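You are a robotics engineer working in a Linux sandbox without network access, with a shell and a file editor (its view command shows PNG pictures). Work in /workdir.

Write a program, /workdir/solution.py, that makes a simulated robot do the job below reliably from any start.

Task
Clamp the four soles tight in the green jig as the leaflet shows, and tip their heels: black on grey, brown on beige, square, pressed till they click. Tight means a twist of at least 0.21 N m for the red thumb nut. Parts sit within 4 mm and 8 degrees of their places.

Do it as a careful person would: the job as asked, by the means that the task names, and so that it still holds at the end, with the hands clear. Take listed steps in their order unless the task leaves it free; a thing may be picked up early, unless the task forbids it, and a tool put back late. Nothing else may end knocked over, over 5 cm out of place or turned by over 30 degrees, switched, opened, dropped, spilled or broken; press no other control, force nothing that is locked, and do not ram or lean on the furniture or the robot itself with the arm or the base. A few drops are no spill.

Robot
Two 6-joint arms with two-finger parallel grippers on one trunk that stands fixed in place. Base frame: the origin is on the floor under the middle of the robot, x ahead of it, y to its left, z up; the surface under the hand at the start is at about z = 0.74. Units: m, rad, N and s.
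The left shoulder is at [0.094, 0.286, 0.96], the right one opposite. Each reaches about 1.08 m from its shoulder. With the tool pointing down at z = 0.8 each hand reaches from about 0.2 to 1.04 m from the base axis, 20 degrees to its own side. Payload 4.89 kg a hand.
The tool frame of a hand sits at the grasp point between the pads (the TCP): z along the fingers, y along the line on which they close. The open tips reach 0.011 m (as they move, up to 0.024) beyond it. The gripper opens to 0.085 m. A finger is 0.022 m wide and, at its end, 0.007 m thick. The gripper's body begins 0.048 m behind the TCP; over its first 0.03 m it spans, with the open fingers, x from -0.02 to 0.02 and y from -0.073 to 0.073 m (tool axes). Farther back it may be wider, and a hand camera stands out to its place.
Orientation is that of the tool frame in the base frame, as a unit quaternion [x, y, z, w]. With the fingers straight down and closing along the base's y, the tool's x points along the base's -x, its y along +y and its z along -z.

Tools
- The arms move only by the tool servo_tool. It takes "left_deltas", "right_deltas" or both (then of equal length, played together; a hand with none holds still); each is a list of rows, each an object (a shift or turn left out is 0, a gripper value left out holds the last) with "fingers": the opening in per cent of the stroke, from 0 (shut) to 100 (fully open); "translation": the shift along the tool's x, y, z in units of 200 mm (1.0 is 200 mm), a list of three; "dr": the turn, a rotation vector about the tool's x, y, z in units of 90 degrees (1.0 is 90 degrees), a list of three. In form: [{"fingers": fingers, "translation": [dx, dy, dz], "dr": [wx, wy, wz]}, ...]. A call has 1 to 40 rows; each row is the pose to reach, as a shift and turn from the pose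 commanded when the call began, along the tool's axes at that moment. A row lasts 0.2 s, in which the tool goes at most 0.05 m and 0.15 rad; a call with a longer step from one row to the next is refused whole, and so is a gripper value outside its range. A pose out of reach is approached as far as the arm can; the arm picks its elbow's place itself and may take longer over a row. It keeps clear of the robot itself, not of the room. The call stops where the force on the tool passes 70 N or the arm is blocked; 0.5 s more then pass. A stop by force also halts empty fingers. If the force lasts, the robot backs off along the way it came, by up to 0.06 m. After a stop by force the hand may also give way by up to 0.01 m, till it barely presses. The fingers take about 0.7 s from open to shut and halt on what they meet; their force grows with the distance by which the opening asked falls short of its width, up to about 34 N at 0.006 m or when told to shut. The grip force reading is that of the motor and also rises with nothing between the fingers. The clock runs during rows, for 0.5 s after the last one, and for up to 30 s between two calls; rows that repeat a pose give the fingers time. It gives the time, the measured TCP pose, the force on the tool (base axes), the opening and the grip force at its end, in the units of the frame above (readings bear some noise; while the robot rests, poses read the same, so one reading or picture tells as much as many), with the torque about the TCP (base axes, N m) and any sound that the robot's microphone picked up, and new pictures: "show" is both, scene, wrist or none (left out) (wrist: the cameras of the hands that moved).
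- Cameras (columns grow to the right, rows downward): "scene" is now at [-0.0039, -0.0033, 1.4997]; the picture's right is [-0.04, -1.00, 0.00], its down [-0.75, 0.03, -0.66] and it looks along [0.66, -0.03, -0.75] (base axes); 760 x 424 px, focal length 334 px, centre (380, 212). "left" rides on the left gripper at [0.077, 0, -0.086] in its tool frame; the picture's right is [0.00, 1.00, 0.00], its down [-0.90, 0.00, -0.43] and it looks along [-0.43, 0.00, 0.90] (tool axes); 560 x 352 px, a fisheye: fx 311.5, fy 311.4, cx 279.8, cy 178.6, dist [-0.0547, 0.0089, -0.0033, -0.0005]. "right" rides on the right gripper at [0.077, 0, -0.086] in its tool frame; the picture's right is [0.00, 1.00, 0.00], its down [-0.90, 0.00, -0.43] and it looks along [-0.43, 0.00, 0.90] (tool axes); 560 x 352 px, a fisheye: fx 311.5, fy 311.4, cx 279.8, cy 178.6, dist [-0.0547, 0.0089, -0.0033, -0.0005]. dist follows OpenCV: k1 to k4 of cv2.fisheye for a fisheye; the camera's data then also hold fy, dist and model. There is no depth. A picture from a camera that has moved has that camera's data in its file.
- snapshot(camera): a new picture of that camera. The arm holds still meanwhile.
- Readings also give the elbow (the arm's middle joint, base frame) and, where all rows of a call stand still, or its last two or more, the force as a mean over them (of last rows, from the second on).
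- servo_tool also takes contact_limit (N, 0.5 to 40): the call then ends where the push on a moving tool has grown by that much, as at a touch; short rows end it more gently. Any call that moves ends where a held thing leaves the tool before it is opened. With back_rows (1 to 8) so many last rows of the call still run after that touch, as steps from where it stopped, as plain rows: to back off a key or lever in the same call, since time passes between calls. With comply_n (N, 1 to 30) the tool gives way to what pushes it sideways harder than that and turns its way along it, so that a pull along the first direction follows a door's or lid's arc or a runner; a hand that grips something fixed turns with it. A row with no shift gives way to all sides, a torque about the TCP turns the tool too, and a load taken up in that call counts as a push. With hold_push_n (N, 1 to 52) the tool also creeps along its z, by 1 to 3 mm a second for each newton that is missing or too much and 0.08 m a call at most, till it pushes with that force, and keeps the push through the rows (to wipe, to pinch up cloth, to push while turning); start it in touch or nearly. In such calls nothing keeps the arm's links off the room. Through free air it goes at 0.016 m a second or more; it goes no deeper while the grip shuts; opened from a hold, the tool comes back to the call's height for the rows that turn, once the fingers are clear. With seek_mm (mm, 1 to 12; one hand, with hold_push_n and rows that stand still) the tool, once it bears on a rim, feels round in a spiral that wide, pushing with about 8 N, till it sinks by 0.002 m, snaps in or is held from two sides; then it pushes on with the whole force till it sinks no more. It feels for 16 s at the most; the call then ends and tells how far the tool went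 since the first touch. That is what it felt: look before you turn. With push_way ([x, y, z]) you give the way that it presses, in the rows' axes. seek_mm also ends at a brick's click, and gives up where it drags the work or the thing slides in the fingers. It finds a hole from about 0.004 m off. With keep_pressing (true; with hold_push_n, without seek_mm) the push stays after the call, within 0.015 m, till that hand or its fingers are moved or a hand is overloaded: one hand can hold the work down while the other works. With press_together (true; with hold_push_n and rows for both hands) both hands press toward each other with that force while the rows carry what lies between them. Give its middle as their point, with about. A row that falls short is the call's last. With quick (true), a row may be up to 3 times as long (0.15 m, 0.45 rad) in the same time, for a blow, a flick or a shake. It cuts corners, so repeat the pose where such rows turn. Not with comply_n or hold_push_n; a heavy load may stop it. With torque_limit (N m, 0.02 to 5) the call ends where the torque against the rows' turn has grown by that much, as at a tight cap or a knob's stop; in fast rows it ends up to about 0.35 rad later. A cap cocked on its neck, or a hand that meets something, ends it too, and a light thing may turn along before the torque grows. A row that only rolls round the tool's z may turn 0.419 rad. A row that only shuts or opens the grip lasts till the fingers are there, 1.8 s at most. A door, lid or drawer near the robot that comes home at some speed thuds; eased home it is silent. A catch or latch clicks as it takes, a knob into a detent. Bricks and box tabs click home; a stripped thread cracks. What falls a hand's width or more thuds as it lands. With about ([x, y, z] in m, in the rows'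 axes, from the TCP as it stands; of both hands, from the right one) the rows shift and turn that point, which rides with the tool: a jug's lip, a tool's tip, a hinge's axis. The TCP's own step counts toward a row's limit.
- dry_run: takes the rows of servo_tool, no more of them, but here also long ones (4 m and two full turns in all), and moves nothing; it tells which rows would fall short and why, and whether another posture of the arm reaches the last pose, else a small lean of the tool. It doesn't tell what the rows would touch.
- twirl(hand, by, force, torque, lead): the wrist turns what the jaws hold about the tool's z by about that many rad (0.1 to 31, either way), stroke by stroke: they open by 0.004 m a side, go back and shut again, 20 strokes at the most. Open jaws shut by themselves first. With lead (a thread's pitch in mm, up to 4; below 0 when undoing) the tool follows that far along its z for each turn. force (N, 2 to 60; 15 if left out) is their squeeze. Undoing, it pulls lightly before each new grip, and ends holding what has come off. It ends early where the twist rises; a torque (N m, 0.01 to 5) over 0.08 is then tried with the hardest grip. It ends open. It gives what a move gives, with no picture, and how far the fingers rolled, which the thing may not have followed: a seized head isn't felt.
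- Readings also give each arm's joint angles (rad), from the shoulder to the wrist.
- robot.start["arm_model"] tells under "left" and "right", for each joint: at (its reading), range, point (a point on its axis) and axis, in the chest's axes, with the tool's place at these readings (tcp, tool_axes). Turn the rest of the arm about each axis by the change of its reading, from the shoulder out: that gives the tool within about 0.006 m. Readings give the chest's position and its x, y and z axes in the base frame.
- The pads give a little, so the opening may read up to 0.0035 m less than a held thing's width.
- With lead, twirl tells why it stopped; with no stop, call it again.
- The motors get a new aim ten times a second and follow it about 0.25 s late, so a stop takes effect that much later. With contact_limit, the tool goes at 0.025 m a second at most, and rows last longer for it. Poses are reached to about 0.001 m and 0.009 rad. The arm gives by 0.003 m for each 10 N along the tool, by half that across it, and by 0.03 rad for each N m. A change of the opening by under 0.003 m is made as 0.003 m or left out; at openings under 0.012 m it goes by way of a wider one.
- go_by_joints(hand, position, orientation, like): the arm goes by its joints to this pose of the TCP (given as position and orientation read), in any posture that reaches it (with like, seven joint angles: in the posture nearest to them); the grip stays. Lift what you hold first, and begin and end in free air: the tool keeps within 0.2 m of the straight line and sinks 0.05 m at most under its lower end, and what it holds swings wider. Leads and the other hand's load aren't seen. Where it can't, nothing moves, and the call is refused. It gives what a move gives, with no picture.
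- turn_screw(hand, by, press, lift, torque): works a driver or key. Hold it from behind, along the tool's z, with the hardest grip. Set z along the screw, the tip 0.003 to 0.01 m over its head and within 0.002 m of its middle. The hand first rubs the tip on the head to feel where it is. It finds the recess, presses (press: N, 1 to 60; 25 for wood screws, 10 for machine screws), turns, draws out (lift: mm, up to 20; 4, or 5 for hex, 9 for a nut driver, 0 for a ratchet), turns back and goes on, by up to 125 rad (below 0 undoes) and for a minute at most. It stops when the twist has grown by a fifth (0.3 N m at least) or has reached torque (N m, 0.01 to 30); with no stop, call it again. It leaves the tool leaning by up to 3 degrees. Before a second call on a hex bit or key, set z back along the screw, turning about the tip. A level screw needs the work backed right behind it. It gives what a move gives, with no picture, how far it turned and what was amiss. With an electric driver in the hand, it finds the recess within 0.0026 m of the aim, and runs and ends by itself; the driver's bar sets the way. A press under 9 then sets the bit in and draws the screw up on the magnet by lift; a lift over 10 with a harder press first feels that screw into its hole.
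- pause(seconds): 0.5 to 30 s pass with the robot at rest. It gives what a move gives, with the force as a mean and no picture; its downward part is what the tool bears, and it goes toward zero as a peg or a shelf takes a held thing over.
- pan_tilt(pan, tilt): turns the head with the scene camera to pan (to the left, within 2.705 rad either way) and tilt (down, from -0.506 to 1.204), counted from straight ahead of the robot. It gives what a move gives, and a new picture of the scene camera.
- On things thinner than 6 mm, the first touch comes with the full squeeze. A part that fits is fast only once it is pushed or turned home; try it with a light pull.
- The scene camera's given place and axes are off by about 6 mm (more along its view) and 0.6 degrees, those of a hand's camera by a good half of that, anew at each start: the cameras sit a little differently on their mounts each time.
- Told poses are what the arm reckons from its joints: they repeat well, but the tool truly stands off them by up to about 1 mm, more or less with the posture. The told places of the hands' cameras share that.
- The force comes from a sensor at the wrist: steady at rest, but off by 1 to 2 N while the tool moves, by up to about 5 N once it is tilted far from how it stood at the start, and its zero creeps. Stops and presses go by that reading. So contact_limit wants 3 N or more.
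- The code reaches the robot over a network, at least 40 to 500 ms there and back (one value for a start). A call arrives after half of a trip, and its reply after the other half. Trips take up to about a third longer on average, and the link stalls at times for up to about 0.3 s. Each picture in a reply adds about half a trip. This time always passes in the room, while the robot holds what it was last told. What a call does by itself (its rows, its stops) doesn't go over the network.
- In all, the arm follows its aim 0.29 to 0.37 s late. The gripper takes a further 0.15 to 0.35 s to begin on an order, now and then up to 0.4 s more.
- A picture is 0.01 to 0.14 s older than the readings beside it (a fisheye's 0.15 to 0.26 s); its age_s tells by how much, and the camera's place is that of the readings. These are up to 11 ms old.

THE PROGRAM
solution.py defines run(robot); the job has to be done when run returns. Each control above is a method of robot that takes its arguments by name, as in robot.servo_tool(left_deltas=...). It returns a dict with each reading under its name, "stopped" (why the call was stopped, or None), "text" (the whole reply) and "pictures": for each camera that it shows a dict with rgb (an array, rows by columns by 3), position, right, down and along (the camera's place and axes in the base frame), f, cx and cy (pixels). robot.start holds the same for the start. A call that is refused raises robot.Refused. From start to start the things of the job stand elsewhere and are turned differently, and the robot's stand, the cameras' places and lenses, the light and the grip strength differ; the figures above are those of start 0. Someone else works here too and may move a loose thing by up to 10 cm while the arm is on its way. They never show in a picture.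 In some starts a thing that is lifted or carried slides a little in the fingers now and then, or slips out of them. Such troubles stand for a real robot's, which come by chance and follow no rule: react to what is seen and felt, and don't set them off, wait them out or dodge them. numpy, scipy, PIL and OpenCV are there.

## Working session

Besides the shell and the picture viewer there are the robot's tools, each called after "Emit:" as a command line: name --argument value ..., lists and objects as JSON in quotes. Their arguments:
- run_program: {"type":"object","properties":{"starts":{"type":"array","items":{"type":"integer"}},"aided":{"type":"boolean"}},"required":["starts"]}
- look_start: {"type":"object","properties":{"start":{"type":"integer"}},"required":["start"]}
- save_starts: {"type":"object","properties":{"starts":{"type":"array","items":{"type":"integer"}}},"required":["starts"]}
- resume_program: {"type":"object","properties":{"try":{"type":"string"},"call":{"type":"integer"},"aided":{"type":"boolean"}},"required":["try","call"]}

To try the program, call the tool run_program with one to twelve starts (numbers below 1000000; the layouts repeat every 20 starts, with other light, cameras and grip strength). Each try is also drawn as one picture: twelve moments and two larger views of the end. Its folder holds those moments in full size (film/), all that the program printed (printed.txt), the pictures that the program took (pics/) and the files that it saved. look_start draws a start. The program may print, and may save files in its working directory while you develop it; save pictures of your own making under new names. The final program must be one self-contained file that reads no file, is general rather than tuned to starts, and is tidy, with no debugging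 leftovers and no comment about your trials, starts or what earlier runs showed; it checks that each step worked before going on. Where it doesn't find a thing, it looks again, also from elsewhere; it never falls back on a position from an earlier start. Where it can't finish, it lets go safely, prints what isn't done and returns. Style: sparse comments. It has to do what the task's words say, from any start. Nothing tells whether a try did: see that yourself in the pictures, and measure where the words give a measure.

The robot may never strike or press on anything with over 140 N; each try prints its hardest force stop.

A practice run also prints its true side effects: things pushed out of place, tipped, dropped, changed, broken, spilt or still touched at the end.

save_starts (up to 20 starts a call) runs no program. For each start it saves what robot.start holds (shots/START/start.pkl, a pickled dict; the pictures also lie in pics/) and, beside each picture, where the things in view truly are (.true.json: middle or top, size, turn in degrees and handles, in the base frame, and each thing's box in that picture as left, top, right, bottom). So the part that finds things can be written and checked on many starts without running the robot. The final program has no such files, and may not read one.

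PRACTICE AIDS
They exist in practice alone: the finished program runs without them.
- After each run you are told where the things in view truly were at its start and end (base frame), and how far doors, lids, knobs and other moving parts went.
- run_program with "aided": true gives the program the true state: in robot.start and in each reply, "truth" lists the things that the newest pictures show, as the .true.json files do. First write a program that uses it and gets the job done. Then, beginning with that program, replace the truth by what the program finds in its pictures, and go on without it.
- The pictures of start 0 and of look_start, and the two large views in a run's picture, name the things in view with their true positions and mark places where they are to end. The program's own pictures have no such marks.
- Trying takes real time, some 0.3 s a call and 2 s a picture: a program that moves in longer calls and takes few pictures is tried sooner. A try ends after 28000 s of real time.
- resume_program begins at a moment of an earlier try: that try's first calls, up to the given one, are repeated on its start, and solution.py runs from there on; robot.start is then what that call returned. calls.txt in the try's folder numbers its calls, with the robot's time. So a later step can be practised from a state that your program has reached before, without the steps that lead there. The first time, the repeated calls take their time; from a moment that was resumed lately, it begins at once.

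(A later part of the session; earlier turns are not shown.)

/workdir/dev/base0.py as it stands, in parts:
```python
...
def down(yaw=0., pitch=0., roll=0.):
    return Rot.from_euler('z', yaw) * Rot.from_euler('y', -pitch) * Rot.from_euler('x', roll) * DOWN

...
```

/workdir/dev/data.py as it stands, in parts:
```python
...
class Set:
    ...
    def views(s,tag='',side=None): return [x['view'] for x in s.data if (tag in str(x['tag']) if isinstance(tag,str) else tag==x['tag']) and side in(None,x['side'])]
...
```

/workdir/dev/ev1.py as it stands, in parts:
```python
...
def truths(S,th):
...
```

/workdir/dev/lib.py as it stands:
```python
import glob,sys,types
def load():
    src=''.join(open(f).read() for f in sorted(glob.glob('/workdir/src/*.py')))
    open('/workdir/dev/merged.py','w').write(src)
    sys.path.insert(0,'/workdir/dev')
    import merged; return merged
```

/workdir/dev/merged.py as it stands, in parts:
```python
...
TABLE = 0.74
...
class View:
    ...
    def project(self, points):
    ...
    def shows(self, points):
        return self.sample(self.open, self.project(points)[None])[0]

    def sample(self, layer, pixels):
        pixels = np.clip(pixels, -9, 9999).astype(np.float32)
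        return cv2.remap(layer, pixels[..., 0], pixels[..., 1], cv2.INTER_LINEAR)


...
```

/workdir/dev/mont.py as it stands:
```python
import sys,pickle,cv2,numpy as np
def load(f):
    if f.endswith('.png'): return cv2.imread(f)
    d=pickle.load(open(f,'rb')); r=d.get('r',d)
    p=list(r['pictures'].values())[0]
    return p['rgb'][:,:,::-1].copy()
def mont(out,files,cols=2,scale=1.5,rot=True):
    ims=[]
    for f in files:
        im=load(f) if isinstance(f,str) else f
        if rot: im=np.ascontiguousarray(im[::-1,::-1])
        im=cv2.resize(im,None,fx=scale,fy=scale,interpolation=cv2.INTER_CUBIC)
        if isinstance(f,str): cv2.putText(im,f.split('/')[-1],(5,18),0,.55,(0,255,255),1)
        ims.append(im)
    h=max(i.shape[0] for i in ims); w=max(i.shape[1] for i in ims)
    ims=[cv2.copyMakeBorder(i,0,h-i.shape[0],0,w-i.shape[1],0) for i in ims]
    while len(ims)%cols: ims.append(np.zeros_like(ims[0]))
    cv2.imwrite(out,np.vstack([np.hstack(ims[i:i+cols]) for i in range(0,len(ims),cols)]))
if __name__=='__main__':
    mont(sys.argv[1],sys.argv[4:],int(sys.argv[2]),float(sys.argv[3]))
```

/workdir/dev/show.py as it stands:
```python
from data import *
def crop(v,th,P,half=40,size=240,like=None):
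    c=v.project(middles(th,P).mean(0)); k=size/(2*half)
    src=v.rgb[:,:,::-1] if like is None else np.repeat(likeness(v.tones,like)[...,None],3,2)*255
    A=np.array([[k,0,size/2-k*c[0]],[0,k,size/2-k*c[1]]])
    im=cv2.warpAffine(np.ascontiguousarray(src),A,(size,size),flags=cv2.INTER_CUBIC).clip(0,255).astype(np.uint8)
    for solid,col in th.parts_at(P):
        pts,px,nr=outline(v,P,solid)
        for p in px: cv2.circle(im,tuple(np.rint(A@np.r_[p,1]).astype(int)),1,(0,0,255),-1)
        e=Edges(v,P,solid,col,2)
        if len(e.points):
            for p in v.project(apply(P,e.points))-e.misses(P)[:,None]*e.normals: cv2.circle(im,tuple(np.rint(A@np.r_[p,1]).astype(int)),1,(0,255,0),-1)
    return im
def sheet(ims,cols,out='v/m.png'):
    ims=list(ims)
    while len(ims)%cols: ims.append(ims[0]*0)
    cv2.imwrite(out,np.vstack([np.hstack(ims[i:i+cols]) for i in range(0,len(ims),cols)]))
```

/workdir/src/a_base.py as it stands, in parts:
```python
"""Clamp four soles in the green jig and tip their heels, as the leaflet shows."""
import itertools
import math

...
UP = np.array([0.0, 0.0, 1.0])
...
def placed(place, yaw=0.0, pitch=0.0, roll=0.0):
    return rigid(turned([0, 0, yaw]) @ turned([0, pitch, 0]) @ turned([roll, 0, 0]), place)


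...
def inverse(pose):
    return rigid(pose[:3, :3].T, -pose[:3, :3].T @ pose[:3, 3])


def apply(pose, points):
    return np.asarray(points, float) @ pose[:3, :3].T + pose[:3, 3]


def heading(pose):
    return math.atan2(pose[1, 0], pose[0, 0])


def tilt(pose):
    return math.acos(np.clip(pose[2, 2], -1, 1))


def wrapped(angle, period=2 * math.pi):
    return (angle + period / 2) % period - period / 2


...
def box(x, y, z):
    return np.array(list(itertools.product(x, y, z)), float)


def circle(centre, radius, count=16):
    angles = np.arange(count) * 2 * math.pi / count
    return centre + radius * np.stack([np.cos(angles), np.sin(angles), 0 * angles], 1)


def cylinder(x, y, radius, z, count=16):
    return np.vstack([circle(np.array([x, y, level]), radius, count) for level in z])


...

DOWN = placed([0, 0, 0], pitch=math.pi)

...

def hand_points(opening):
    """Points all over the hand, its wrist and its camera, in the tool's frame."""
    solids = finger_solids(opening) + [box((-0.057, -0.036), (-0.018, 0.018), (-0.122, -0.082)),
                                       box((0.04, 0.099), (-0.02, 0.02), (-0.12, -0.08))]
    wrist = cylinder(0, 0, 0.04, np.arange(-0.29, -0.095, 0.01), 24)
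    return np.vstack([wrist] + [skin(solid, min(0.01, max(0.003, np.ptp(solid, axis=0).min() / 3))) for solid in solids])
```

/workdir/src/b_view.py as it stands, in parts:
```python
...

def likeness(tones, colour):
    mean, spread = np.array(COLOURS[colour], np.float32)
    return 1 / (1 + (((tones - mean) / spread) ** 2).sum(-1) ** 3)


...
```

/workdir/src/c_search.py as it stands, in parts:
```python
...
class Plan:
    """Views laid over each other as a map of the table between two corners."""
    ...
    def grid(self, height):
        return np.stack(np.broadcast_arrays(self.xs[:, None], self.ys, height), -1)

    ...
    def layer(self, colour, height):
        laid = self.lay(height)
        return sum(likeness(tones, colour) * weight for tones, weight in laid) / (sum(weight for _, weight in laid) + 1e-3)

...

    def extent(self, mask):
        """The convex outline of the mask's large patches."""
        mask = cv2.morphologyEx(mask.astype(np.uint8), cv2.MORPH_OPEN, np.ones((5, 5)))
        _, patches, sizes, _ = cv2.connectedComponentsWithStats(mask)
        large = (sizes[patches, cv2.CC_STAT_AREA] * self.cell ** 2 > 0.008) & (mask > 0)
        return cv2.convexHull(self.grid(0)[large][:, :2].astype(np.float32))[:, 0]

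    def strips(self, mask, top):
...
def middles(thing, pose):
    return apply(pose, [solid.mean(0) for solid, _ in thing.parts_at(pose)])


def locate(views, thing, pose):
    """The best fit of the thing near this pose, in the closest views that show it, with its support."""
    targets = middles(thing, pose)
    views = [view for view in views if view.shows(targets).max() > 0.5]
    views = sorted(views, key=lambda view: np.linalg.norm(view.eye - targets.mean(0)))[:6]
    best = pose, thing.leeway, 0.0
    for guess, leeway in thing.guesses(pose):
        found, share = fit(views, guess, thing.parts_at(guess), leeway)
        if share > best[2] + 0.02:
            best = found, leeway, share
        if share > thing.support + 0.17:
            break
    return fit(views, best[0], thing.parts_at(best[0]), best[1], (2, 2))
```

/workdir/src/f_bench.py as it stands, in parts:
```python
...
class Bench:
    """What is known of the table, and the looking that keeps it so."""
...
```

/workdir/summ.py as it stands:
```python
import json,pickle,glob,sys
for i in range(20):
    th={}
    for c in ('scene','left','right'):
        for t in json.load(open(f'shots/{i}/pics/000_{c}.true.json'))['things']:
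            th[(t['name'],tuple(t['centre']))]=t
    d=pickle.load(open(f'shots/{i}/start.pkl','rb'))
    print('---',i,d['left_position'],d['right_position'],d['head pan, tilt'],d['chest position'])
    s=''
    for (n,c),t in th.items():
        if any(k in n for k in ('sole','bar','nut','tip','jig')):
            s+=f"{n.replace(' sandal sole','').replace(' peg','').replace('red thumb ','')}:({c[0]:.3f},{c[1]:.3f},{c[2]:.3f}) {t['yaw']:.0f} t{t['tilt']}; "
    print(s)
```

```bash
cd /workdir && python3 summ.py | head -150; cat dev/off.json; ls runs/020_start120 runs/020_start120/pics | head -60
```

```text
--- 0 [0.5555, 0.4093, 1.092] [0.6809, -0.2119, 1.0247] [-0.04, 0.846] [0.0001, 0.0001, 0.9599]
left grey:(0.618,0.263,0.763) -178 t0; right grey:(0.618,-0.263,0.763) 179 t0; left beige:(0.618,0.369,0.763) 179 t0; right beige:(0.561,-0.402,0.763) 180 t0; clamp bar:(0.792,0.123,0.747) 90 t0; nut:(0.814,0.350,0.749) -23 t0; nut:(0.628,0.453,0.749) 167 t0; black tip:(0.806,-0.231,0.748) 64 t0; black tip:(0.862,-0.427,0.748) -114 t0; brown tip:(0.904,-0.268,0.748) -102 t0; brown tip:(0.571,-0.046,0.760) 11 t0; tip holder:(0.832,-0.319,0.753) -86 t0; 
--- 1 [0.5743, 0.3877, 1.0992] [0.5541, -0.0856, 1.0014] [0.122, 0.853] [0.0, -0.0, 0.9601]
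left grey:(0.624,0.363,0.763) 179 t0; right grey:(0.611,-0.161,0.763) 179 t0; left beige:(0.585,0.500,0.763) 163 t0; right beige:(0.581,-0.276,0.763) 175 t0; clamp bar:(0.809,0.079,0.747) -91 t0; nut:(0.879,0.485,0.749) -140 t0; nut:(0.888,0.388,0.749) -25 t0; black tip:(0.694,0.002,0.760) -5 t0; black tip:(0.612,-0.066,0.760) 38 t0; brown tip:(0.771,0.065,0.748) -88 t0; brown tip:(0.747,-0.343,0.748) 85 t0; tip holder:(0.805,-0.215,0.753) -90 t0; 
--- 2 [0.5448, 0.1313, 1.0221] [0.6694, -0.2727, 1.076] [-0.279, 0.915] [-0.0, -0.0001, 0.9598]
left grey:(0.649,0.110,0.763) 180 t0; right grey:(0.549,-0.376,0.764) 171 t2; left beige:(0.504,0.226,0.763) -173 t0; right beige:(0.547,-0.537,0.763) 18 t0; clamp bar:(0.795,-0.136,0.747) -91 t0; nut:(0.841,0.164,0.749) -71 t0; nut:(0.959,0.165,0.749) 54 t0; black tip:(0.865,-0.461,0.748) 152 t0; black tip:(0.727,-0.275,0.760) 26 t0; brown tip:(0.641,-0.120,0.760) 159 t0; brown tip:(0.671,-0.264,0.760) -8 t0; tipping leaflet:(0.936,-0.147,0.873) -91 t0; 
--- 3 [0.5382, 0.1569, 1.0903] [0.5301, -0.1816, 1.0891] [-0.024, 0.855] [0.0, 0.0, 0.9601]
left grey:(0.631,0.213,0.763) -180 t0; right grey:(0.641,-0.312,0.763) 180 t0; left beige:(0.639,0.343,0.763) 172 t0; right beige:(0.569,-0.444,0.763) 175 t0; clamp bar:(0.791,-0.040,0.747) -89 t0; nut:(0.952,0.238,0.749) 81 t0; nut:(0.829,0.229,0.749) 104 t0; black tip:(0.602,-0.157,0.760) 102 t0; black tip:(0.869,-0.347,0.748) 81 t0; brown tip:(0.772,-0.398,0.748) 6 t0; brown tip:(0.887,-0.459,0.748) 27 t0; 
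--- 4 [0.4993, 0.2546, 1.0505] [0.5788, -0.1557, 1.0229] [0.04, 0.801] [-0.0, -0.0, 0.9602]
left grey:(0.658,0.316,0.763) 174 t0; right grey:(0.741,-0.207,0.763) -180 t0; left beige:(0.629,0.440,0.763) 175 t0; right beige:(0.743,-0.311,0.763) -179 t0; clamp bar:(0.912,0.047,0.747) -90 t0; nut:(0.881,0.322,0.749) -95 t0; nut:(0.942,0.387,0.749) -87 t0; black tip:(0.869,0.044,0.748) -61 t0; black tip:(0.933,-0.381,0.748) -28 t0; brown tip:(0.887,-0.026,0.748) 65 t0; brown tip:(0.668,-0.393,0.748) 117 t0; tip holder:(0.905,-0.265,0.753) -90 t0; 
--- 5 [0.5312, 0.4138, 1.0271] [0.5588, -0.0456, 1.0558] [0.082, 0.864] [0.0001, -0.0001, 0.9599]
left grey:(0.618,0.363,0.763) -178 t0; right grey:(0.595,-0.167,0.763) 175 t0; left beige:(0.548,0.494,0.763) -179 t0; right beige:(0.606,-0.320,0.763) 20 t0; clamp bar:(0.806,0.137,0.747) -91 t0; nut:(0.947,0.369,0.749) -80 t0; nut:(0.790,0.406,0.749) 94 t0; black tip:(0.605,-0.004,0.760) -104 t0; black tip:(0.833,-0.154,0.748) -100 t0; brown tip:(0.704,0.012,0.760) -128 t0; brown tip:(0.772,0.008,0.748) 123 t0; 
--- 6 [0.6152, 0.3276, 1.1045] [0.6356, -0.1472, 1.0102] [0.021, 0.846] [0.0001, 0.0001, 0.9601]
left grey:(0.571,0.260,0.763) -179 t0; right grey:(0.668,-0.263,0.763) 179 t0; left beige:(0.665,0.368,0.763) 179 t0; right beige:(0.666,-0.372,0.763) 179 t0; clamp bar:(0.850,0.000,0.747) -90 t0; nut:(0.651,0.457,0.749) 31 t0; nut:(0.883,0.402,0.749) 120 t0; black tip:(0.713,-0.073,0.760) 75 t0; black tip:(0.854,-0.200,0.748) 110 t0; brown tip:(0.776,0.143,0.760) 66 t0; brown tip:(0.634,-0.445,0.748) -79 t0; tip holder:(0.855,-0.315,0.753) -90 t0; tipping leaflet:(0.980,0.007,0.873) -90 t0; 
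--- 7 [0.6744, 0.298, 1.0336] [0.5197, -0.2119, 1.1006] [-0.126, 0.887] [-0.0002, 0.0002, 0.9599]
left grey:(0.618,0.213,0.763) -178 t0; right grey:(0.618,-0.313,0.763) 179 t0; left beige:(0.592,0.342,0.763) 172 t0; right beige:(0.608,-0.422,0.763) 178 t0; clamp bar:(0.802,-0.060,0.747) -92 t0; nut:(0.786,0.229,0.749) -131 t0; nut:(0.830,0.300,0.749) -76 t0; black tip:(0.791,-0.250,0.748) 117 t0; black tip:(0.719,-0.104,0.760) -144 t0; brown tip:(0.776,-0.511,0.748) -64 t0; brown tip:(0.848,-0.286,0.748) 42 t0; 
--- 8 [0.5348, 0.288, 1.0536] [0.5257, -0.1942, 1.0875] [0.051, 0.843] [0.0, -0.0001, 0.9601]
left grey:(0.536,0.297,0.763) 7 t0; right grey:(0.639,-0.209,0.763) 0 t0; left beige:(0.661,0.464,0.763) -169 t0; right beige:(0.681,-0.326,0.763) 172 t0; clamp bar:(0.844,0.056,0.747) -88 t0; nut:(0.942,0.451,0.749) -72 t0; nut:(1.001,0.358,0.749) -81 t0; black tip:(0.924,-0.307,0.748) 146 t0; black tip:(0.815,-0.150,0.748) 43 t0; brown tip:(0.921,-0.356,0.748) 92 t0; brown tip:(0.881,-0.347,0.748) -136 t0; 
--- 9 [0.689, 0.3619, 1.0172] [0.5353, -0.1671, 1.0911] [-0.18, 0.857] [-0.0002, -0.0, 0.9599]
left grey:(0.609,0.217,0.763) 179 t0; right grey:(0.599,-0.319,0.763) 173 t0; left beige:(0.859,0.354,0.763) -12 t0; right beige:(0.544,-0.485,0.763) 13 t0; clamp bar:(0.798,-0.047,0.747) -91 t0; nut:(0.773,0.181,0.749) 108 t0; nut:(0.833,0.248,0.749) 4 t0; black tip:(0.832,-0.188,0.752) 174 t130; black tip:(0.741,-0.198,0.760) -156 t0; brown tip:(0.682,-0.059,0.760) -121 t0; brown tip:(0.853,-0.449,0.748) 79 t0; 
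--- 10 [0.6781, 0.2301, 1.016] [0.601, -0.2631, 1.0049] [-0.148, 0.862] [0.0002, 0.0001, 0.9601]
left grey:(0.618,0.213,0.763) -178 t0; right grey:(0.636,-0.336,0.763) 178 t0; left beige:(0.618,0.319,0.763) 179 t0; right beige:(0.556,-0.462,0.763) 170 t0; clamp bar:(0.806,-0.046,0.747) -89 t0; nut:(0.650,0.410,0.749) 24 t0; nut:(0.834,0.276,0.749) -54 t0; black tip:(0.772,-0.215,0.748) 52 t0; black tip:(0.875,-0.389,0.748) 127 t0; brown tip:(0.856,-0.461,0.748) -115 t0; brown tip:(0.814,-0.183,0.762) -178 t0; tip holder:(0.805,-0.365,0.753) -90 t0; 
--- 11 [0.601, 0.3225, 1.0998] [0.5544, -0.0849, 1.0721] [0.199, 0.836] [0.0001, 0.0002, 0.96]
left grey:(0.701,0.365,0.763) -179 t0; right grey:(0.696,-0.164,0.763) 179 t0; left beige:(0.740,0.508,0.763) 1 t0; right beige:(0.718,-0.268,0.763) -179 t0; clamp bar:(0.902,0.132,0.747) -92 t0; nut:(0.902,0.400,0.749) 18 t0; nut:(0.899,0.341,0.749) 84 t0; black tip:(0.910,0.098,0.762) 8 t0; black tip:(0.987,-0.242,0.748) -3 t0; brown tip:(0.846,0.061,0.760) -127 t0; brown tip:(0.749,-0.344,0.748) -119 t0; 
--- 12 [0.4984, 0.5611, 1.0335] [0.4743, 0.0181, 1.107] [0.185, 0.846] [-0.0001, -0.0, 0.9601]
left grey:(0.718,0.413,0.763) -178 t0; right grey:(0.718,-0.113,0.763) 179 t0; left beige:(0.718,0.519,0.763) 179 t0; right beige:(0.638,-0.249,0.763) 177 t0; clamp bar:(0.900,0.150,0.747) -90 t0; nut:(0.964,0.457,0.749) -153 t0; nut:(0.726,0.599,0.749) 90 t0; black tip:(0.809,0.071,0.760) -97 t0; black tip:(0.739,0.161,0.760) -86 t0; brown tip:(0.954,-0.099,0.748) -128 t0; brown tip:(0.669,-0.002,0.760) 158 t0; brass thumb nut:(0.630,0.840,0.749) 90 t0; 
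--- 13 [0.4952, 0.3719, 1.0717] [0.6872, -0.2231, 1.0044] [0.019, 0.819] [-0.0001, -0.0, 0.9601]
left grey:(0.613,0.339,0.763) 178 t0; right grey:(0.608,-0.207,0.763) 177 t0; left beige:(0.698,0.463,0.763) 5 t0; right beige:(0.632,-0.351,0.763) -5 t0; clamp bar:(0.851,0.032,0.747) -90 t0; nut:(0.888,0.412,0.749) 134 t0; nut:(0.884,0.353,0.749) 95 t0; black tip:(0.831,-0.370,0.748) 59 t0; black tip:(0.840,-0.059,0.762) 136 t0; brown tip:(0.931,-0.196,0.760) -25 t0; brown tip:(0.881,-0.287,0.748) -85 t0; tip holder:(0.919,-0.268,0.753) -102 t0; tipping leaflet:(0.987,0.050,0.873) -90 t0; 
--- 14 [0.6993, 0.3566, 1.0385] [0.5296, -0.183, 1.0147] [-0.098, 0.845] [0.0001, -0.0002, 0.96]
left grey:(0.618,0.213,0.763) -178 t0; right grey:(0.609,-0.315,0.763) 177 t0; left beige:(0.604,0.351,0.763) -164 t0; right beige:(0.624,-0.452,0.763) 4 t0; clamp bar:(0.800,-0.050,0.747) -90 t0; nut:(0.870,0.397,0.749) 43 t0; nut:(0.907,0.225,0.749) 144 t0; black tip:(0.714,-0.148,0.760) -174 t0; black tip:(0.592,-0.199,0.760) -58 t0; brown tip:(0.810,-0.069,0.762) 79 t0; brown tip:(0.858,-0.420,0.748) -126 t0; 
--- 15 [0.6683, 0.2615, 1.0752] [0.5309, -0.181, 1.0697] [-0.216, 0.904] [-0.0001, -0.0, 0.96]
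left grey:(0.591,0.128,0.763) 173 t0; right grey:(0.609,-0.407,0.763) 178 t0; left beige:(0.566,0.265,0.763) 1 t0; right beige:(0.553,-0.525,0.763) 177 t0; clamp bar:(0.797,-0.082,0.747) 95 t0; nut:(0.897,0.159,0.749) 134 t0; nut:(0.805,0.279,0.749) 90 t0; black tip:(0.671,-0.197,0.760) 153 t0; black tip:(0.727,-0.224,0.760) 96 t0; brown tip:(0.901,-0.534,0.748) -34 t0; brown tip:(0.777,-0.283,0.748) 178 t0; 
--- 16 [0.5186, 0.2129, 1.0537] [0.5311, -0.1777, 1.0664] [-0.068, 0.799] [0.0, 0.0002, 0.96]
left grey:(0.709,0.218,0.763) 180 t0; right grey:(0.722,-0.305,0.763) 179 t0; left beige:(0.725,0.349,0.763) 6 t0; right beige:(0.722,-0.423,0.763) -174 t0; clamp bar:(0.900,-0.032,0.747) -89 t0; nut:(1.004,0.270,0.749) -75 t0; nut:(0.967,0.209,0.749) 154 t0; black tip:(0.959,-0.476,0.748) 153 t0; black tip:(0.914,-0.410,0.760) -147 t0; brown tip:(0.893,-0.507,0.748) 64 t0; brown tip:(0.853,-0.107,0.760) 130 t0; 
--- 17 [0.5029, 0.4069, 1.1033] [0.5511, -0.0992, 1.0334] [0.077, 0.852] [0.0, 0.0, 0.9599]
left grey:(0.620,0.319,0.763) 179 t0; right grey:(0.606,-0.212,0.763) 179 t0; left beige:(0.575,0.447,0.763) 176 t0; right beige:(0.557,-0.347,0.763) 179 t0; clamp bar:(0.801,0.074,0.747) -87 t0; nut:(0.782,0.396,0.749) 11 t0; nut:(0.893,0.466,0.749) -102 t0; black tip:(0.861,-0.394,0.748) -47 t0; black tip:(0.854,-0.289,0.748) 4 t0; brown tip:(0.810,-0.037,0.762) -19 t0; brown tip:(0.599,0.015,0.760) 132 t0; tip holder:(0.805,-0.265,0.753) -90 t0; 
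--- 18 [0.5034, 0.2476, 1.0996] [0.5794, -0.1528, 1.0976] [-0.08, 0.901] [0.0001, -0.0, 0.9601]
left grey:(0.594,0.214,0.763) -178 t0; right grey:(0.618,-0.313,0.763) 179 t0; left beige:(0.514,0.369,0.763) -3 t0; right beige:(0.507,-0.442,0.763) 3 t0; clamp bar:(0.801,-0.037,0.747) -91 t0; nut:(0.911,0.211,0.749) -138 t0; nut:(0.766,0.280,0.749) 25 t0; black tip:(0.717,-0.137,0.760) 93 t0; black tip:(0.665,-0.121,0.760) -12 t0; brown tip:(0.869,-0.403,0.748) -34 t0; brown tip:(0.815,-0.244,0.748) -46 t0; 
--- 19 [0.5219, 0.2049, 1.0947] [0.6075, -0.248, 1.0731] [-0.003, 0.864] [0.0, 0.0001, 0.9599]
left grey:(0.668,0.213,0.763) -178 t0; right grey:(0.633,-0.314,0.763) 179 t0; left beige:(0.578,0.355,0.763) -178 t0; right beige:(0.583,-0.442,0.763) -172 t0; clamp bar:(0.845,-0.008,0.747) -92 t0; nut:(0.760,0.353,0.749) 29 t0; nut:(0.898,0.248,0.749) 128 t0; black tip:(0.732,-0.046,0.760) -151 t0; black tip:(0.811,-0.496,0.760) -62 t0; brown tip:(0.807,-0.341,0.748) -147 t0; brown tip:(0.780,-0.147,0.760) 60 t0; tip holder:(0.808,-0.426,0.753) -97 t0; 
{"0": [0, 0], "1": [0, 0.1], "2": [0, -0.15], "3": [0, -0.05], "4": [0.1, 0.05], "5": [0, 0.1], "6": [0.05, 0], "7": [0, -0.05], "8": [0.05, 0.05], "9": [0, -0.05], "10": [0, -0.05], "11": [0.1, 0.1], "12": [0.1, 0.15], "13": [0.05, 0.05], "14": [0, -0.05], "15": [0, -0.15], "16": [0.1, -0.05], "17": [0, 0.05], "18": [0, -0.05], "19": [0.05, -0.05]}runs/020_start120:
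calls.txt
data.pkl
film
film.png
pics
printed.txt
solution.py

runs/020_start120/pics:
000_left.json
000_left.png
000_right.json
000_right.png
000_scene.json
000_scene.png
004_scene.json
004_scene.png
005_left.json
005_left.png
007_left.json
007_left.png
008_left.json
008_left.png
010_left.json
010_left.png
011_left.json
011_left.png
013_left.json
013_left.png
014_left.json
014_left.png
016_left.json
016_left.png
017_left.json
017_left.png
020_right.json
020_right.png
022_right.json
022_right.png
023_right.json
023_right.png
025_right.json
025_right.png
026_right.json
026_right.png
028_right.json
028_right.png
029_right.json
029_right.png
031_right.json
031_right.png
032_right.json
032_right.png
```

```bash
cd /workdir && cat > dev/tsurv.py <<'EOF'
from data import *
import sys
D=pickle.load(open(sys.argv[1],'rb'))
class Rb: start=D['start']
b=Bench(Rb)
view=View(D['scene'][0])
plan = Plan([view], (0.15, -0.95), (1.35, 0.95), 0.004)
L=plan.layer("table", TABLE) + plan.layer("jig", TABLE)
tab=plan.extent(L>0.5)
im=view.sample(view.rgb,view.project(plan.grid(TABLE)))[:,:,::-1].astype(np.uint8).copy()
cv2.polylines(im,[np.rint((tab-plan.low)/plan.cell)[:,::-1].astype(np.int32)],True,(0,0,255))
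m=np.repeat((L.clip(0,1)*255).astype(np.uint8)[...,None],3,2)
out=np.vstack([im[::-1,::-1],m[::-1,::-1]])
cv2.imwrite('v/m.png',np.hstack([cv2.resize(out,None,fx=1.5,fy=1.5)]))
print(tab)
EOF
python3 dev/tsurv.py runs/020_start120/data.pkl
```

```text
[[ 1.02  0.59]
 [ 1.01  0.59]
 [ 0.63  0.95]
 [ 0.42  0.95]
 [ 0.21  0.37]
 [ 0.2  -0.34]
 [ 0.2  -0.36]
 [ 0.4  -0.95]
 [ 0.63 -0.95]
 [ 1.01 -0.47]
 [ 1.01 -0.39]
 [ 1.02  0.39]]
```

View /workdir/v/m.png

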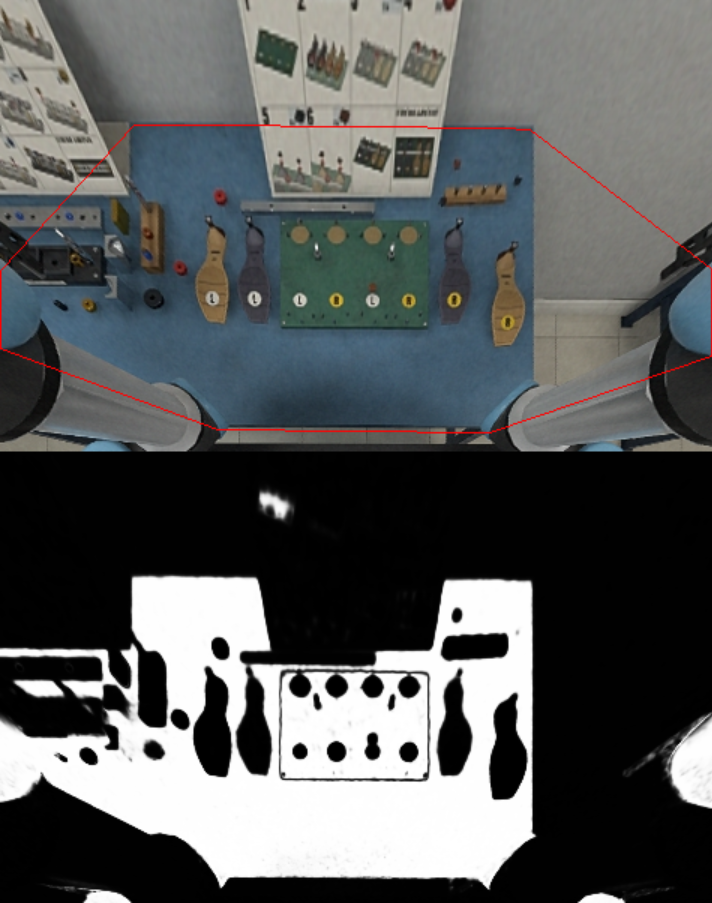

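```bash
cd /workdir && python3 - <<'EOF'
import re
def sub(f,a,b,cnt=1):
    s=open(f).read(); assert a in s,(f,a); open(f,'w').write(s.replace(a,b,cnt))
sub('src/a_base.py','import itertools\n','import collections\nimport functools\nimport itertools\n')
sub('src/a_base.py','''def hand_points(opening):
    """Points all over the hand, its wrist and its camera, in the tool's frame."""
''','''@functools.lru_cache(maxsize=64)
def hand_points(opening):
    """Points all over the hand, its wrist and its camera, in the tool's frame."""
''')
sub('src/a_base.py','''DOWN = placed(''','''def overlap(solids, others):
    """Whether two sets of solids share ground, seen from above."""
    hulls = [[cv2.convexHull(np.float32(solid[:, :2] * 1000)) for solid in group] for group in (solids, others)]
    return any(cv2.intersectConvexConvex(*pair)[0] > 1 for pair in itertools.product(*hulls))


DOWN = placed(''')
sub('src/c_search.py','''    def extent(self, mask):
        """The convex outline of the mask's large patches."""
        mask = cv2.morphologyEx(mask.astype(np.uint8), cv2.MORPH_OPEN, np.ones((5, 5)))
        _, patches, sizes, _ = cv2.connectedComponentsWithStats(mask)
        large = (sizes[patches, cv2.CC_STAT_AREA] * self.cell ** 2 > 0.008) & (mask > 0)
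        return cv2.convexHull(self.grid(0)[large][:, :2].astype(np.float32))[:, 0]
''','''    def extent(self, mask, frame):
        """The corners of the rectangle, square to the frame, round the mask's largest patch."""
        mask = cv2.morphologyEx(mask.astype(np.uint8), cv2.MORPH_OPEN, np.ones((5, 5)))
        patches = cv2.connectedComponents(cv2.dilate(mask, np.ones((11, 11))))[1] * mask
        points = apply(inverse(frame), self.grid(0)[patches == np.bincount(patches.ravel())[1:].argmax() + 1])
        return np.float32(apply(frame, box(*np.percentile(points, [0.1, 99.9], 0).T[:2], [0]))[[0, 1, 3, 2], :2])
''')
EOF
cat > src/a_models.py <<'EOF'


# ---------------------------------------------------------------- the kit
# The jig's frame lies on its plate between the studs, x toward the heels.

PLATE = box((-0.172, 0.103), (-0.19, 0.19), (-0.012, 0))
JIG_TOP = TABLE + 0.012
SLOTS = (0.1425, 0.0475, -0.0475, -0.1425)
STUDS = (0.095, -0.095)
JIG_SOLIDS = ([PLATE, box((-0.171, -0.142), (-0.185, 0.185), (0, 0.011))]
              + [cylinder(x, slot + y, 0.004, (0, 0.011))
                 for slot in SLOTS for x, y in ((0.058, 0.03), (0.058, -0.03), (0.092, 0))]
              + [cylinder(0, y, radius, (0, top)) for y in STUDS for radius, top in ((0.009, 0.012), (0.004, 0.042))])
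JIG_MARKS = ([(cylinder(0.0618, slot, 0.023, [0], 32), "tan") for slot in SLOTS]
             + [(cylinder(-0.109, slot, 0.017, [0], 32), colour) for slot, colour in zip(SLOTS, ("white", "yellow") * 2)])
RING = np.array([0.1056, 0, 0.0457])
LABEL = np.array([-0.0702, 0, 0.016])
SOLE_WIDTHS = ((-0.121, 0.021), (-0.09, 0.033), (-0.07, 0.039), (-0.045, 0.043), (-0.02, 0.041), (0.0, 0.033),
               (0.025, 0.023), (0.05, 0.022), (0.09, 0.025), (0.11, 0.021), (0.125, 0.009))


class Thing:
    """A loose thing.

    solids: what to keep clear of. marks: outlines and colours that a top view shows, sought at these yaws and levels.
    parts: what is fitted to the pictures, the pose giving by about the leeway; a true fit has at least this support.
    """
    cell, yaws, levels = 0.004, [0.0], [TABLE]
    leeway, support = (0.002, 0.002, 0.002, 0.0, 0.0, 0.1), 0.6

    def __init__(self, name):
        self.name, self.pose, self.fast = name, None, False

    @property
    def place(self):
        return self.pose[:3, 3]

    def standing(self):
        return [] if self.pose is None else [apply(self.pose, solid) for solid in self.solids]

    def parts_at(self, pose):
        return self.parts

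    def guesses(self, pose):
        return [(pose, self.leeway)]


class Part(Thing):
    """A thing that goes to a seat in the jig, in any of its turns, and rests up to `proud` above it till made fast.

    The pads close on the point, their ends one of the depths below it; held, it reads between the widths.
    """
    point, creep, rolls, distance = np.zeros(3), np.zeros(3), [0.0], 0.14
    turns, proud, slant = [0.0], 0.0, 0.025
    touch, pace = 5, 0.002

    def __init__(self, name, seat=None):
        super().__init__(name)
        self.seat, self.frame, self.seen = seat, None, False

    def sits(self):
        """Whether it is believed to be in its seat."""
        if self.pose is None or self.frame is None or self.seat is None:
            return False
        off = inverse(self.frame @ self.seat) @ self.pose
        square = min(abs(wrapped(heading(off) - turn)) for turn in self.turns) < 0.09
        return square and tilt(off) < self.slant and math.hypot(*off[:2, 3]) < 0.003 and -0.004 < off[2, 3] < self.proud + 0.003

    def upright(self):
        return tilt(self.pose) < 0.3

    def grip_axes(self):
        return [self.pose[:3, 1], -self.pose[:3, 1]]

    def leans(self):
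        return 0.0, 0.15, -0.15, 0.3, -0.3, 0.45

    def ways_down(self, hold):
        """Pitch and roll of the tool for setting it down, each with a cost."""
        return [(-lean_of(hold), 0.0, 0.0)]


def lean_of(hold):
    """How far a held thing is tipped about the closing line while the fingers point down."""
    return math.atan2(hold[0, 2], -hold[2, 2])


class Sole(Part):
    """Its frame lies under its middle, x toward the heel."""
    yaws, levels = np.radians(np.arange(0, 360, 4)), [TABLE + 0.004, JIG_TOP + 0.01]
    leeway, support = (0.002, 0.002, 0.002, 0.003, 0.015, 0.03), 0.7
    solids = [np.vstack([box([x], (-width, width), (0, 0.016)) for x, width in SOLE_WIDTHS[first:last]])
              for first, last in ((0, 6), (5, 7), (6, 11))]
    solids += [cylinder(0.1, 0, 0.023, (0, 0.026)), box((0.097, 0.114), (-0.0085, 0.0085), (0, RING[2]))]
    room = [box((-0.14, 0.02), (-0.052, 0.052), [0]), box((-0.005, 0.04), (-0.06, 0.06), [0]), box((0, 0.143), (-0.035, 0.035), [0])]
    point, creep, depths = np.array([0.017, 0, 0.008]), np.array([0.002, 0, 0]), (0.006, 0.003, 0.0)
    openings, width, widths = (0.08, 0.074), 0.044, (0.028, 0.058)

    def __init__(self, hand, colour, slot):
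        super().__init__(f"{hand} {colour} sole", placed([-0.0387, slot, 0]))
        label = circle(LABEL, 0.017, 32), "white" if hand == "left" else "yellow"
        self.parts = [label, (circle(RING, 0.00535), "steel")]
        rim = [(x, side * width, 0.016) for side in (1, -1) for x, width in SOLE_WIDTHS[:9][::side]]
        self.marks = [(np.array(rim), colour), label]

    def guesses(self, pose):
        level = placed(pose[:3, 3], heading(pose))
        return [(pose, self.leeway)] + [(level @ placed(LABEL, yaw, pitch) @ placed(-LABEL), self.leeway)
                                        for pitch in (0, -0.06, 0.06) for yaw in np.radians([0, 3, -3, 6, -6])]


class Bar(Part):
    yaws, levels = np.radians(np.arange(0, 180, 2)), [TABLE + 0.01, JIG_TOP + 0.025]
    leeway, support = (0.002, 0.002, 0.002, 0.003, 0.03, 0.05), 0.62
    solids = [box((-0.175, 0.175), (-0.012, 0.012), (-0.007, 0.007))]
    room = [box((-0.18, 0.18), (-0.016, 0.016), [0]), box((-0.02, 0.02), (-0.034, 0.034), [0])]
    marks = [(solids[0][1::2], "steel")]
    parts = marks + [(cylinder(x, 0, 0.0045, [0.0062]), "hole") for x in STUDS]
    depths, rolls, turns = (0.005, 0.002, -0.001), (0.0, 0.12, -0.12), (0.0, math.pi)
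    openings, width, widths = (0.036, 0.031), 0.024, (0.01, 0.027)

    def __init__(self):
        super().__init__("clamp bar", placed([0, 0, 0.021], math.pi / 2))

    def guesses(self, pose):
        return [(pose @ placed([x, 0, 0]), self.leeway) for x in (0, 0.005, -0.005, 0.01, -0.01, 0.015, -0.015)]


class Small(Part):
    """A flat head on a stem, which may topple and lie at one of the rests; its frame lies in the middle of the head."""
    cell, distance, slant, pace = 0.002, 0.075, 0.25, 0.001
    room = [box((-0.04, 0.04), (-0.04, 0.04), [0])]

    def guesses(self, pose):
        yaw = heading(pose) if tilt(pose) < 0.3 else 0.0
        return [(placed(pose[:3, 3], yaw + more), (0.002, 0.002, 0.002, 0.0, 0.0, 0.3)) for more in self.yaws]

    def grip_axes(self):
        axes = [side * self.pose[:3, axis] for axis in (0, 1) for side in (1, -1)]
        return [axis for axis in axes if abs(axis[2]) < 0.72]

    def leans(self):
        return super().leans() + (() if self.upright() else (-0.5, -0.65, -0.8, -0.95, -1.1))

    def ways_down(self, hold):
        rests = [side * rest for rest in self.rests for side in (1, -1) if rest < tilt(self.pose) - 0.2]
        return [(wrapped(rest - lean_of(hold)), 0.0, 3 * abs(rest)) for rest in [0.0] + rests]


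class Nut(Small):
    levels, rests = TABLE + np.array([0.0128, 0.035, 0.057]), [math.pi / 2]
    solids = [cylinder(0, 0, 0.015, (-0.006, 0.0062), 24), cylinder(0, 0, 0.009, (-0.0128, 0))]
    parts = marks = [(cylinder(0, 0, 0.0148, (-0.0052, 0.0062), 32), "red")]
    depths, openings, width, widths = (0.0085, 0.006, 0.004), (0.044, 0.037), 0.029, (0.026, 0.032)
    turns, proud, touch = np.radians(np.arange(0, 360, 30)), 0.007, 4

    def __init__(self, stud):
        super().__init__("red nut", placed([0, stud, 0.0408]))
        self.twists = 0

    def grip_axes(self):
        across = np.cross(UP, self.pose[:3, 2])
        if np.linalg.norm(across) < 0.3:
            return list(circle(np.zeros(3), 1, 12))
        return [side * across / np.linalg.norm(across) for side in (1, -1)]


class Tip(Small):
    yaws, levels = np.radians([0, 30, 60]), TABLE + np.array([0.004, 0.015, 0.027, 0.04])
    support, rests = 0.55, [1.01, math.pi / 2]
    solids = [box((-0.009, 0.009), (-0.009, 0.009), (-0.0025, 0.0025)), cylinder(0, 0, 0.0015, (-0.0145, 0), 8)]
    depths, openings, width, widths = (0.0055, 0.004, 0.0025, 0.001), (0.028, 0.023), 0.018, (0.0155, 0.02)
    turns, proud, touch = np.radians([0, 90, 180, 270]), 0.0055, 3

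    def __init__(self, colour):
        super().__init__(f"{colour} tip")
        head = np.vstack([box((-x, x), (-y, y), (-0.001, 0.0022)) for x, y in ((0.0087, 0.0077), (0.0077, 0.0087))])
        self.parts = self.marks = [(head, colour)]


class Holder(Thing):
    yaws = np.radians(np.arange(0, 180, 5))
    support = 0.5
    solids = [box((-0.08, 0.08), (-0.02, 0.02), (0, 0.012))]
    solids += [cylinder(x, 0, 0.0054, (0, 0.026)) for x in (-0.054, -0.018, 0.018, 0.054)]
    marks = [(solids[0], "beige")]
    parts = marks + [(socket[16:], "steel") for socket in solids[1:]]


class Leaflet(Thing):
    """Its frame lies in the middle of its front foot."""
    yaws = np.radians(np.arange(-30, 31, 2))
    leeway, support = (0.003, 0.003, 0.0, 0.0, 0.0, 0.03), 0.3
    solids = [box((0.193 * part, 0.2), (-0.21, 0.21), (0, 0.265 * (part + 0.0125))) for part in np.arange(0, 1, 0.0125)]
    marks = [(box((0, 0.04), (-0.21, 0.21), [0.002]), "steel")]
    parts = [(np.vstack([box((0, 0.03), (-0.21, 0.21), [0]), box([0.03], (-0.21, 0.21), [0.041])]), "steel")]

    def guesses(self, pose):
        return [(pose @ placed([x, 0, 0]), self.leeway) for x in (0, 0.007, -0.007)]
EOF
cat > dev/tleaf.py <<'EOF'
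from ev1 import *
ims=[]
for n in (0,4,12):
    S=Set(n); th=Leaflet('leaflet'); T=truths(S,th)[0]
    vs=S.views('survey')
    vs=sorted([v for v in vs if v.shows(middles(th,T)).max()>.5],key=lambda v:np.linalg.norm(v.eye-T[:3,3]))
    plan=Plan(S.views('survey'),T[:3,3]-[.1,.3,0],T[:3,3]+[.15,.3,0],.002)
    # rectify on the leaflet's face
    s,y=np.meshgrid(np.arange(.33,-.03,-.0015),np.arange(.27,-.27,-.0015),indexing='ij')
    P=apply(T,np.stack([s*.193/.328,y,s*.265/.328],-1))
    row=[]
    for v in (vs[0],vs[1],vs[-1]):
        row.append(v.sample(v.rgb,v.project(P))[:,:,::-1].astype(np.uint8))
    ims+=row
from show import sheet
for im in ims:
    for y in (.21,-.21): c=int((.27-y)/.0015); im[:,c]=(0,0,255)
    im[int(.33/.0015)]=(0,0,255)
sheet(ims,3)
EOF
python3 dev/tleaf.py
```

```text
(no output)
```

View /workdir/v/m.png

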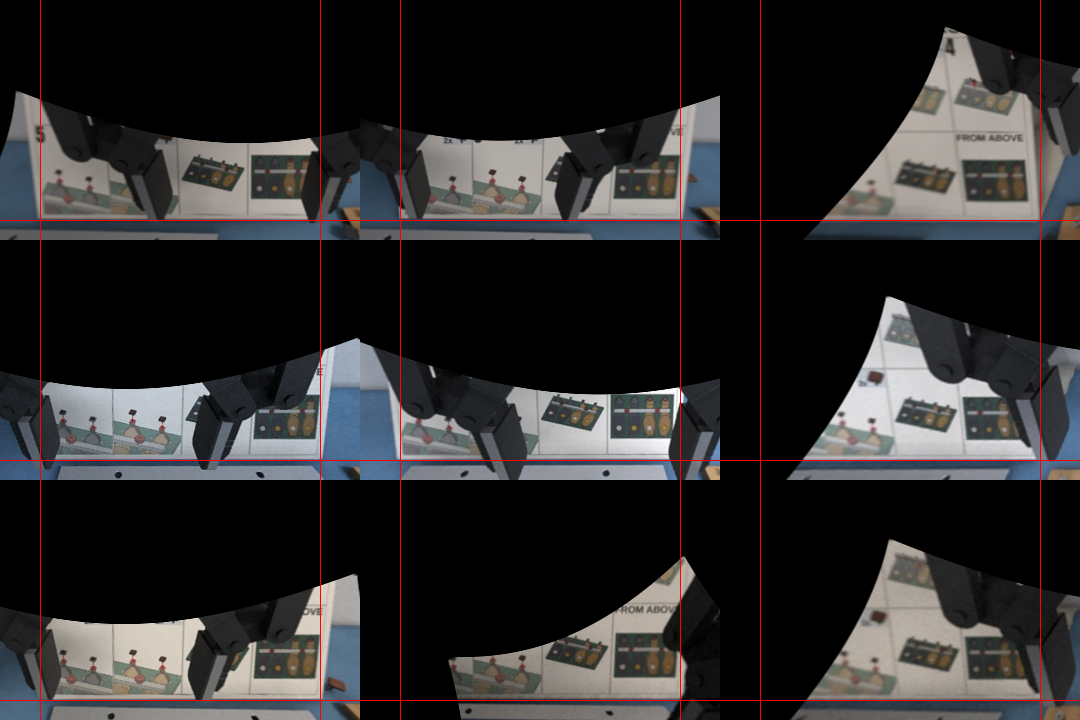

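```bash
cd /workdir && python3 - <<'EOF'
def sub(f,a,b,cnt=1):
    s=open(f).read(); assert a in s,(f,a); open(f,'w').write(s.replace(a,b,cnt))
sub('src/a_models.py','''    parts = [(np.vstack([box((0, 0.03), (-0.21, 0.21), [0]), box([0.03], (-0.21, 0.21), [0.041])]), "steel")]

    def guesses(self, pose):
        return [(pose @ placed([x, 0, 0]), self.leeway) for x in (0, 0.007, -0.007)]
''','''    parts = [(np.vstack([box([0], (-0.21, 0.21), [0]), box([0.073], (-0.21, 0.21), [0.1])]), "steel")]

    def guesses(self, pose):
        return [(pose @ placed([x, y, 0]), self.leeway) for x in (0, 0.008, -0.008) for y in (0, 0.012, -0.012, 0.024, -0.024)]
''')
sub('src/a_models.py','0.0, 0.0, 0.0, 0.03), 0.3\n','0.0, 0.0, 0.0, 0.03), 0.4\n')
EOF
cat > dev/tleaf.py <<'EOF'
from ev1 import *
for n in range(0,20):
    S=Set(n); th=Leaflet('leaflet'); T=truths(S,th)[0]
    vs=S.views('survey'); line=''
    for d in ([.008,.023,0],[-.006,-.02,0]):
        t=time.time()
        Q,q=locate(vs,th,T@placed(d,.01)); E=inverse(T)@Q
        line+=' %s %.1f q%.2f %.1fs'%(E[:2,3]*1000,np.degrees(heading(E)),q,time.time()-t)
    print(n,line)
EOF
python3 dev/tleaf.py
```

```text
0  [ 2.5  22.99] -0.1 q0.67 0.1s [  2.38 -15.75] -0.3 q0.59 0.1s
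1  [ 2.71 17.67] 0.1 q0.60 0.1s [1.95 4.61] -0.2 q0.60 0.2s
2  [ 1.51 20.55] 0.4 q0.61 0.1s [  2.17 -11.03] 0.3 q0.78 0.1s
3  [ 1.91 22.12] 0.4 q0.67 0.1s [  1.86 -15.48] 0.3 q0.60 0.1s
4  [ 2.56 23.44] 0.2 q0.73 0.1s [  2.71 -17.69] -0.0 q0.71 0.1s
5  [ 2.97 21.09] -0.2 q0.65 0.1s [  2.64 -17.51] -0.4 q0.63 0.1s
6  [ 1.77 -4.97] -0.6 q0.60 0.3s [  1.78 -13.93] -0.6 q0.70 0.1s
7  [ 2.38 20.3 ] 0.1 q0.60 0.1s [ 2.73 -9.19] -0.0 q0.74 0.1s
8  [ 2.37 -3.07] 0.1 q0.55 0.4s [  2.79 -25.9 ] 0.3 q0.56 0.1s
9  [ 2.14 20.64] 0.2 q0.57 0.1s [  2.48 -15.07] 0.1 q0.61 0.1s
10  [ 2.57 19.33] -0.1 q0.62 0.1s [  2.37 -11.06] -0.1 q0.76 0.1s
11  [ 3.   21.23] -0.2 q0.72 0.1s [ 2.87 -6.76] -0.2 q0.77 0.1s
12  [ 2.38 23.32] 0.2 q0.75 0.1s [  2.84 -19.66] 0.2 q0.71 0.1s
13  [ 2.55 23.51] 0.1 q0.66 0.1s [  2.54 -14.39] -0.1 q0.69 0.1s
14  [ 2.36 -5.41] -0.0 q0.58 0.2s [  1.88 -11.19] -0.1 q0.50 0.5s
15  [ 1.19 20.72] 0.1 q0.64 0.1s [  1.51 -18.09] 0.1 q0.59 0.1s
16  [ 1.87 18.45] 0.1 q0.75 0.1s [  1.64 -16.04] 0.1 q0.75 0.1s
17  [ 2.   22.67] 0.3 q0.66 0.1s [ 2.01 -8.61] 0.2 q0.79 0.1s
18  [ 2.73 20.84] 0.1 q0.62 0.1s [3.05 6.06] 0.2 q0.60 0.1s
19  [ 2.56 14.29] 0.5 q0.65 0.1s [  2.74 -13.6 ] 0.3 q0.72 0.1s
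```

```bash
cd /workdir && python3 - <<'EOF'
def sub(f,a,b,cnt=1):
    s=open(f).read(); assert a in s,(f,a); open(f,'w').write(s.replace(a,b,cnt))
sub('src/a_models.py','''box([0.073], (-0.21, 0.21), [0.1])]), "steel")]''','''box([0.058], (-0.21, 0.21), [0.08])]), "no table")]''')
sub('src/b_view.py','''def likeness(tones, colour):
''','''def likeness(tones, colour):
    if colour == "no table":
        return 1 - likeness(tones, "table")
''')
sub('src/a_models.py','(0.003, 0.003, 0.0, 0.0, 0.0, 0.03), 0.4\n','(0.003, 0.01, 0.0, 0.0, 0.0, 0.03), 0.35\n')
EOF
python3 dev/tleaf.py
```

```text
0  [ 2.5  17.31] -0.1 q0.65 0.1s [ 2.37 -6.64] -0.3 q0.55 0.1s
1  [1.82 5.33] -0.2 q0.54 0.1s [ 1.83 -3.74] -0.1 q0.52 0.2s
2  [ 1.52 12.51] 0.3 q0.57 0.1s [ 2.43 -8.05] 0.2 q0.59 0.1s
3  [ 2.08 14.33] 0.4 q0.64 0.1s [ 1.93 -9.92] 0.3 q0.57 0.1s
4  [2.3  8.55] 0.1 q0.71 0.1s [  2.78 -22.83] -0.1 q0.64 0.1s
5  [ 2.9  15.33] -0.2 q0.61 0.1s [  2.65 -10.77] -0.4 q0.59 0.1s
6  [ 1.89 10.03] -0.6 q0.52 0.1s [ 1.95 -7.95] -0.6 q0.64 0.1s
7  [ 2.24 14.03] 0.1 q0.57 0.1s [  2.88 -10.49] -0.1 q0.59 0.1s
8  [ 2.46 13.84] 0.2 q0.49 0.7s [  2.64 -25.57] 0.3 q0.51 0.3s
9  [ 2.09 15.72] 0.2 q0.53 0.1s [  2.52 -10.7 ] 0.1 q0.57 0.1s
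10  [ 2.63 14.79] -0.1 q0.56 0.1s [ 2.35 -9.74] -0.2 q0.53 0.1s
11  [ 3.02 22.69] -0.2 q0.65 0.1s [ 2.92 -6.47] -0.2 q0.69 0.1s
12  [ 2.5  -1.92] 0.2 q0.68 0.1s [ 2.78 -9.76] 0.1 q0.70 0.1s
13  [ 2.59 12.57] 0.1 q0.64 0.1s [  2.61 -10.41] -0.1 q0.67 0.1s
14  [ 2.49 13.33] 0.0 q0.56 0.1s [ 1.9  -8.03] -0.1 q0.45 0.6s
15  [ 1.14 16.62] 0.1 q0.61 0.1s [  1.51 -11.71] 0.1 q0.55 0.1s
16  [ 2.   21.21] 0.1 q0.75 0.1s [  1.75 -13.6 ] 0.0 q0.71 0.1s
17  [ 2.08 15.08] 0.2 q0.59 0.1s [  1.79 -11.08] 0.2 q0.53 0.1s
18  [ 3.12 14.4 ] 0.3 q0.55 0.1s [  2.98 -10.93] 0.1 q0.52 0.5s
19  [ 2.7  12.35] 0.5 q0.63 0.1s [ 2.81 -7.02] 0.3 q0.71 0.1s
```

```bash
cd /workdir && python3 - <<'EOF'
def sub(f,a,b,cnt=1):
    s=open(f).read(); assert a in s,(f,a); open(f,'w').write(s.replace(a,b,cnt))
sub('src/c_search.py','share > thing.support + 0.17','share > 0.8')
EOF
python3 dev/tleaf.py
```

```text
0  [ 2.45 -8.49] -0.1 q0.66 0.7s [ 2.37 -4.29] -0.2 q0.55 0.7s
1  [1.82 5.33] -0.2 q0.54 0.7s [1.78 4.86] -0.2 q0.54 0.7s
2  [ 1.52 12.51] 0.3 q0.57 0.7s [ 2.41 -6.26] 0.2 q0.58 0.5s
3  [ 2.08 14.33] 0.4 q0.64 0.6s [ 1.9  -6.62] 0.3 q0.57 0.6s
4  [2.3  8.55] 0.1 q0.71 0.5s [2.76 8.93] -0.0 q0.67 0.5s
5  [ 2.86 10.02] -0.2 q0.61 0.5s [  2.29 -42.46] -0.4 q0.57 0.5s
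6  [ 1.89 10.03] -0.6 q0.52 0.5s [ 1.95 -7.95] -0.6 q0.64 0.5s
7  [ 2.24 14.03] 0.1 q0.57 0.5s [  2.89 -19.05] -0.0 q0.60 0.5s
8  [ 2.46 13.84] 0.2 q0.49 0.7s [  2.74 -38.48] 0.3 q0.51 0.7s
9  [ 2.09 15.72] 0.2 q0.53 0.7s [ 2.49 -8.06] 0.1 q0.56 0.7s
10  [ 2.63 14.79] -0.1 q0.56 0.8s [  2.34 -19.59] -0.1 q0.53 0.7s
11  [ 2.92 -6.42] -0.2 q0.69 0.5s [ 2.92 -6.47] -0.2 q0.69 0.5s
12  [ 2.5  -1.92] 0.2 q0.68 0.4s [2.77 5.22] 0.1 q0.70 0.5s
13  [ 2.59 12.57] 0.1 q0.64 0.5s [  2.61 -10.41] -0.1 q0.67 0.5s
14  [ 2.49 13.33] 0.0 q0.56 0.5s [ 1.9  -8.03] -0.1 q0.45 0.5s
15  [ 1.14 16.62] 0.1 q0.61 0.5s [ 1.5  -7.83] 0.1 q0.56 0.5s
16  [ 2.   21.21] 0.1 q0.75 0.5s [  1.75 -13.6 ] 0.0 q0.71 0.6s
17  [ 2.08 15.08] 0.2 q0.59 0.5s [ 1.75 -5.29] 0.3 q0.53 0.5s
18  [ 3.12 14.4 ] 0.3 q0.55 0.5s [  2.98 -10.93] 0.1 q0.52 0.5s
19  [ 2.7  12.35] 0.5 q0.63 0.5s [ 2.81 -7.02] 0.3 q0.71 0.5s
```

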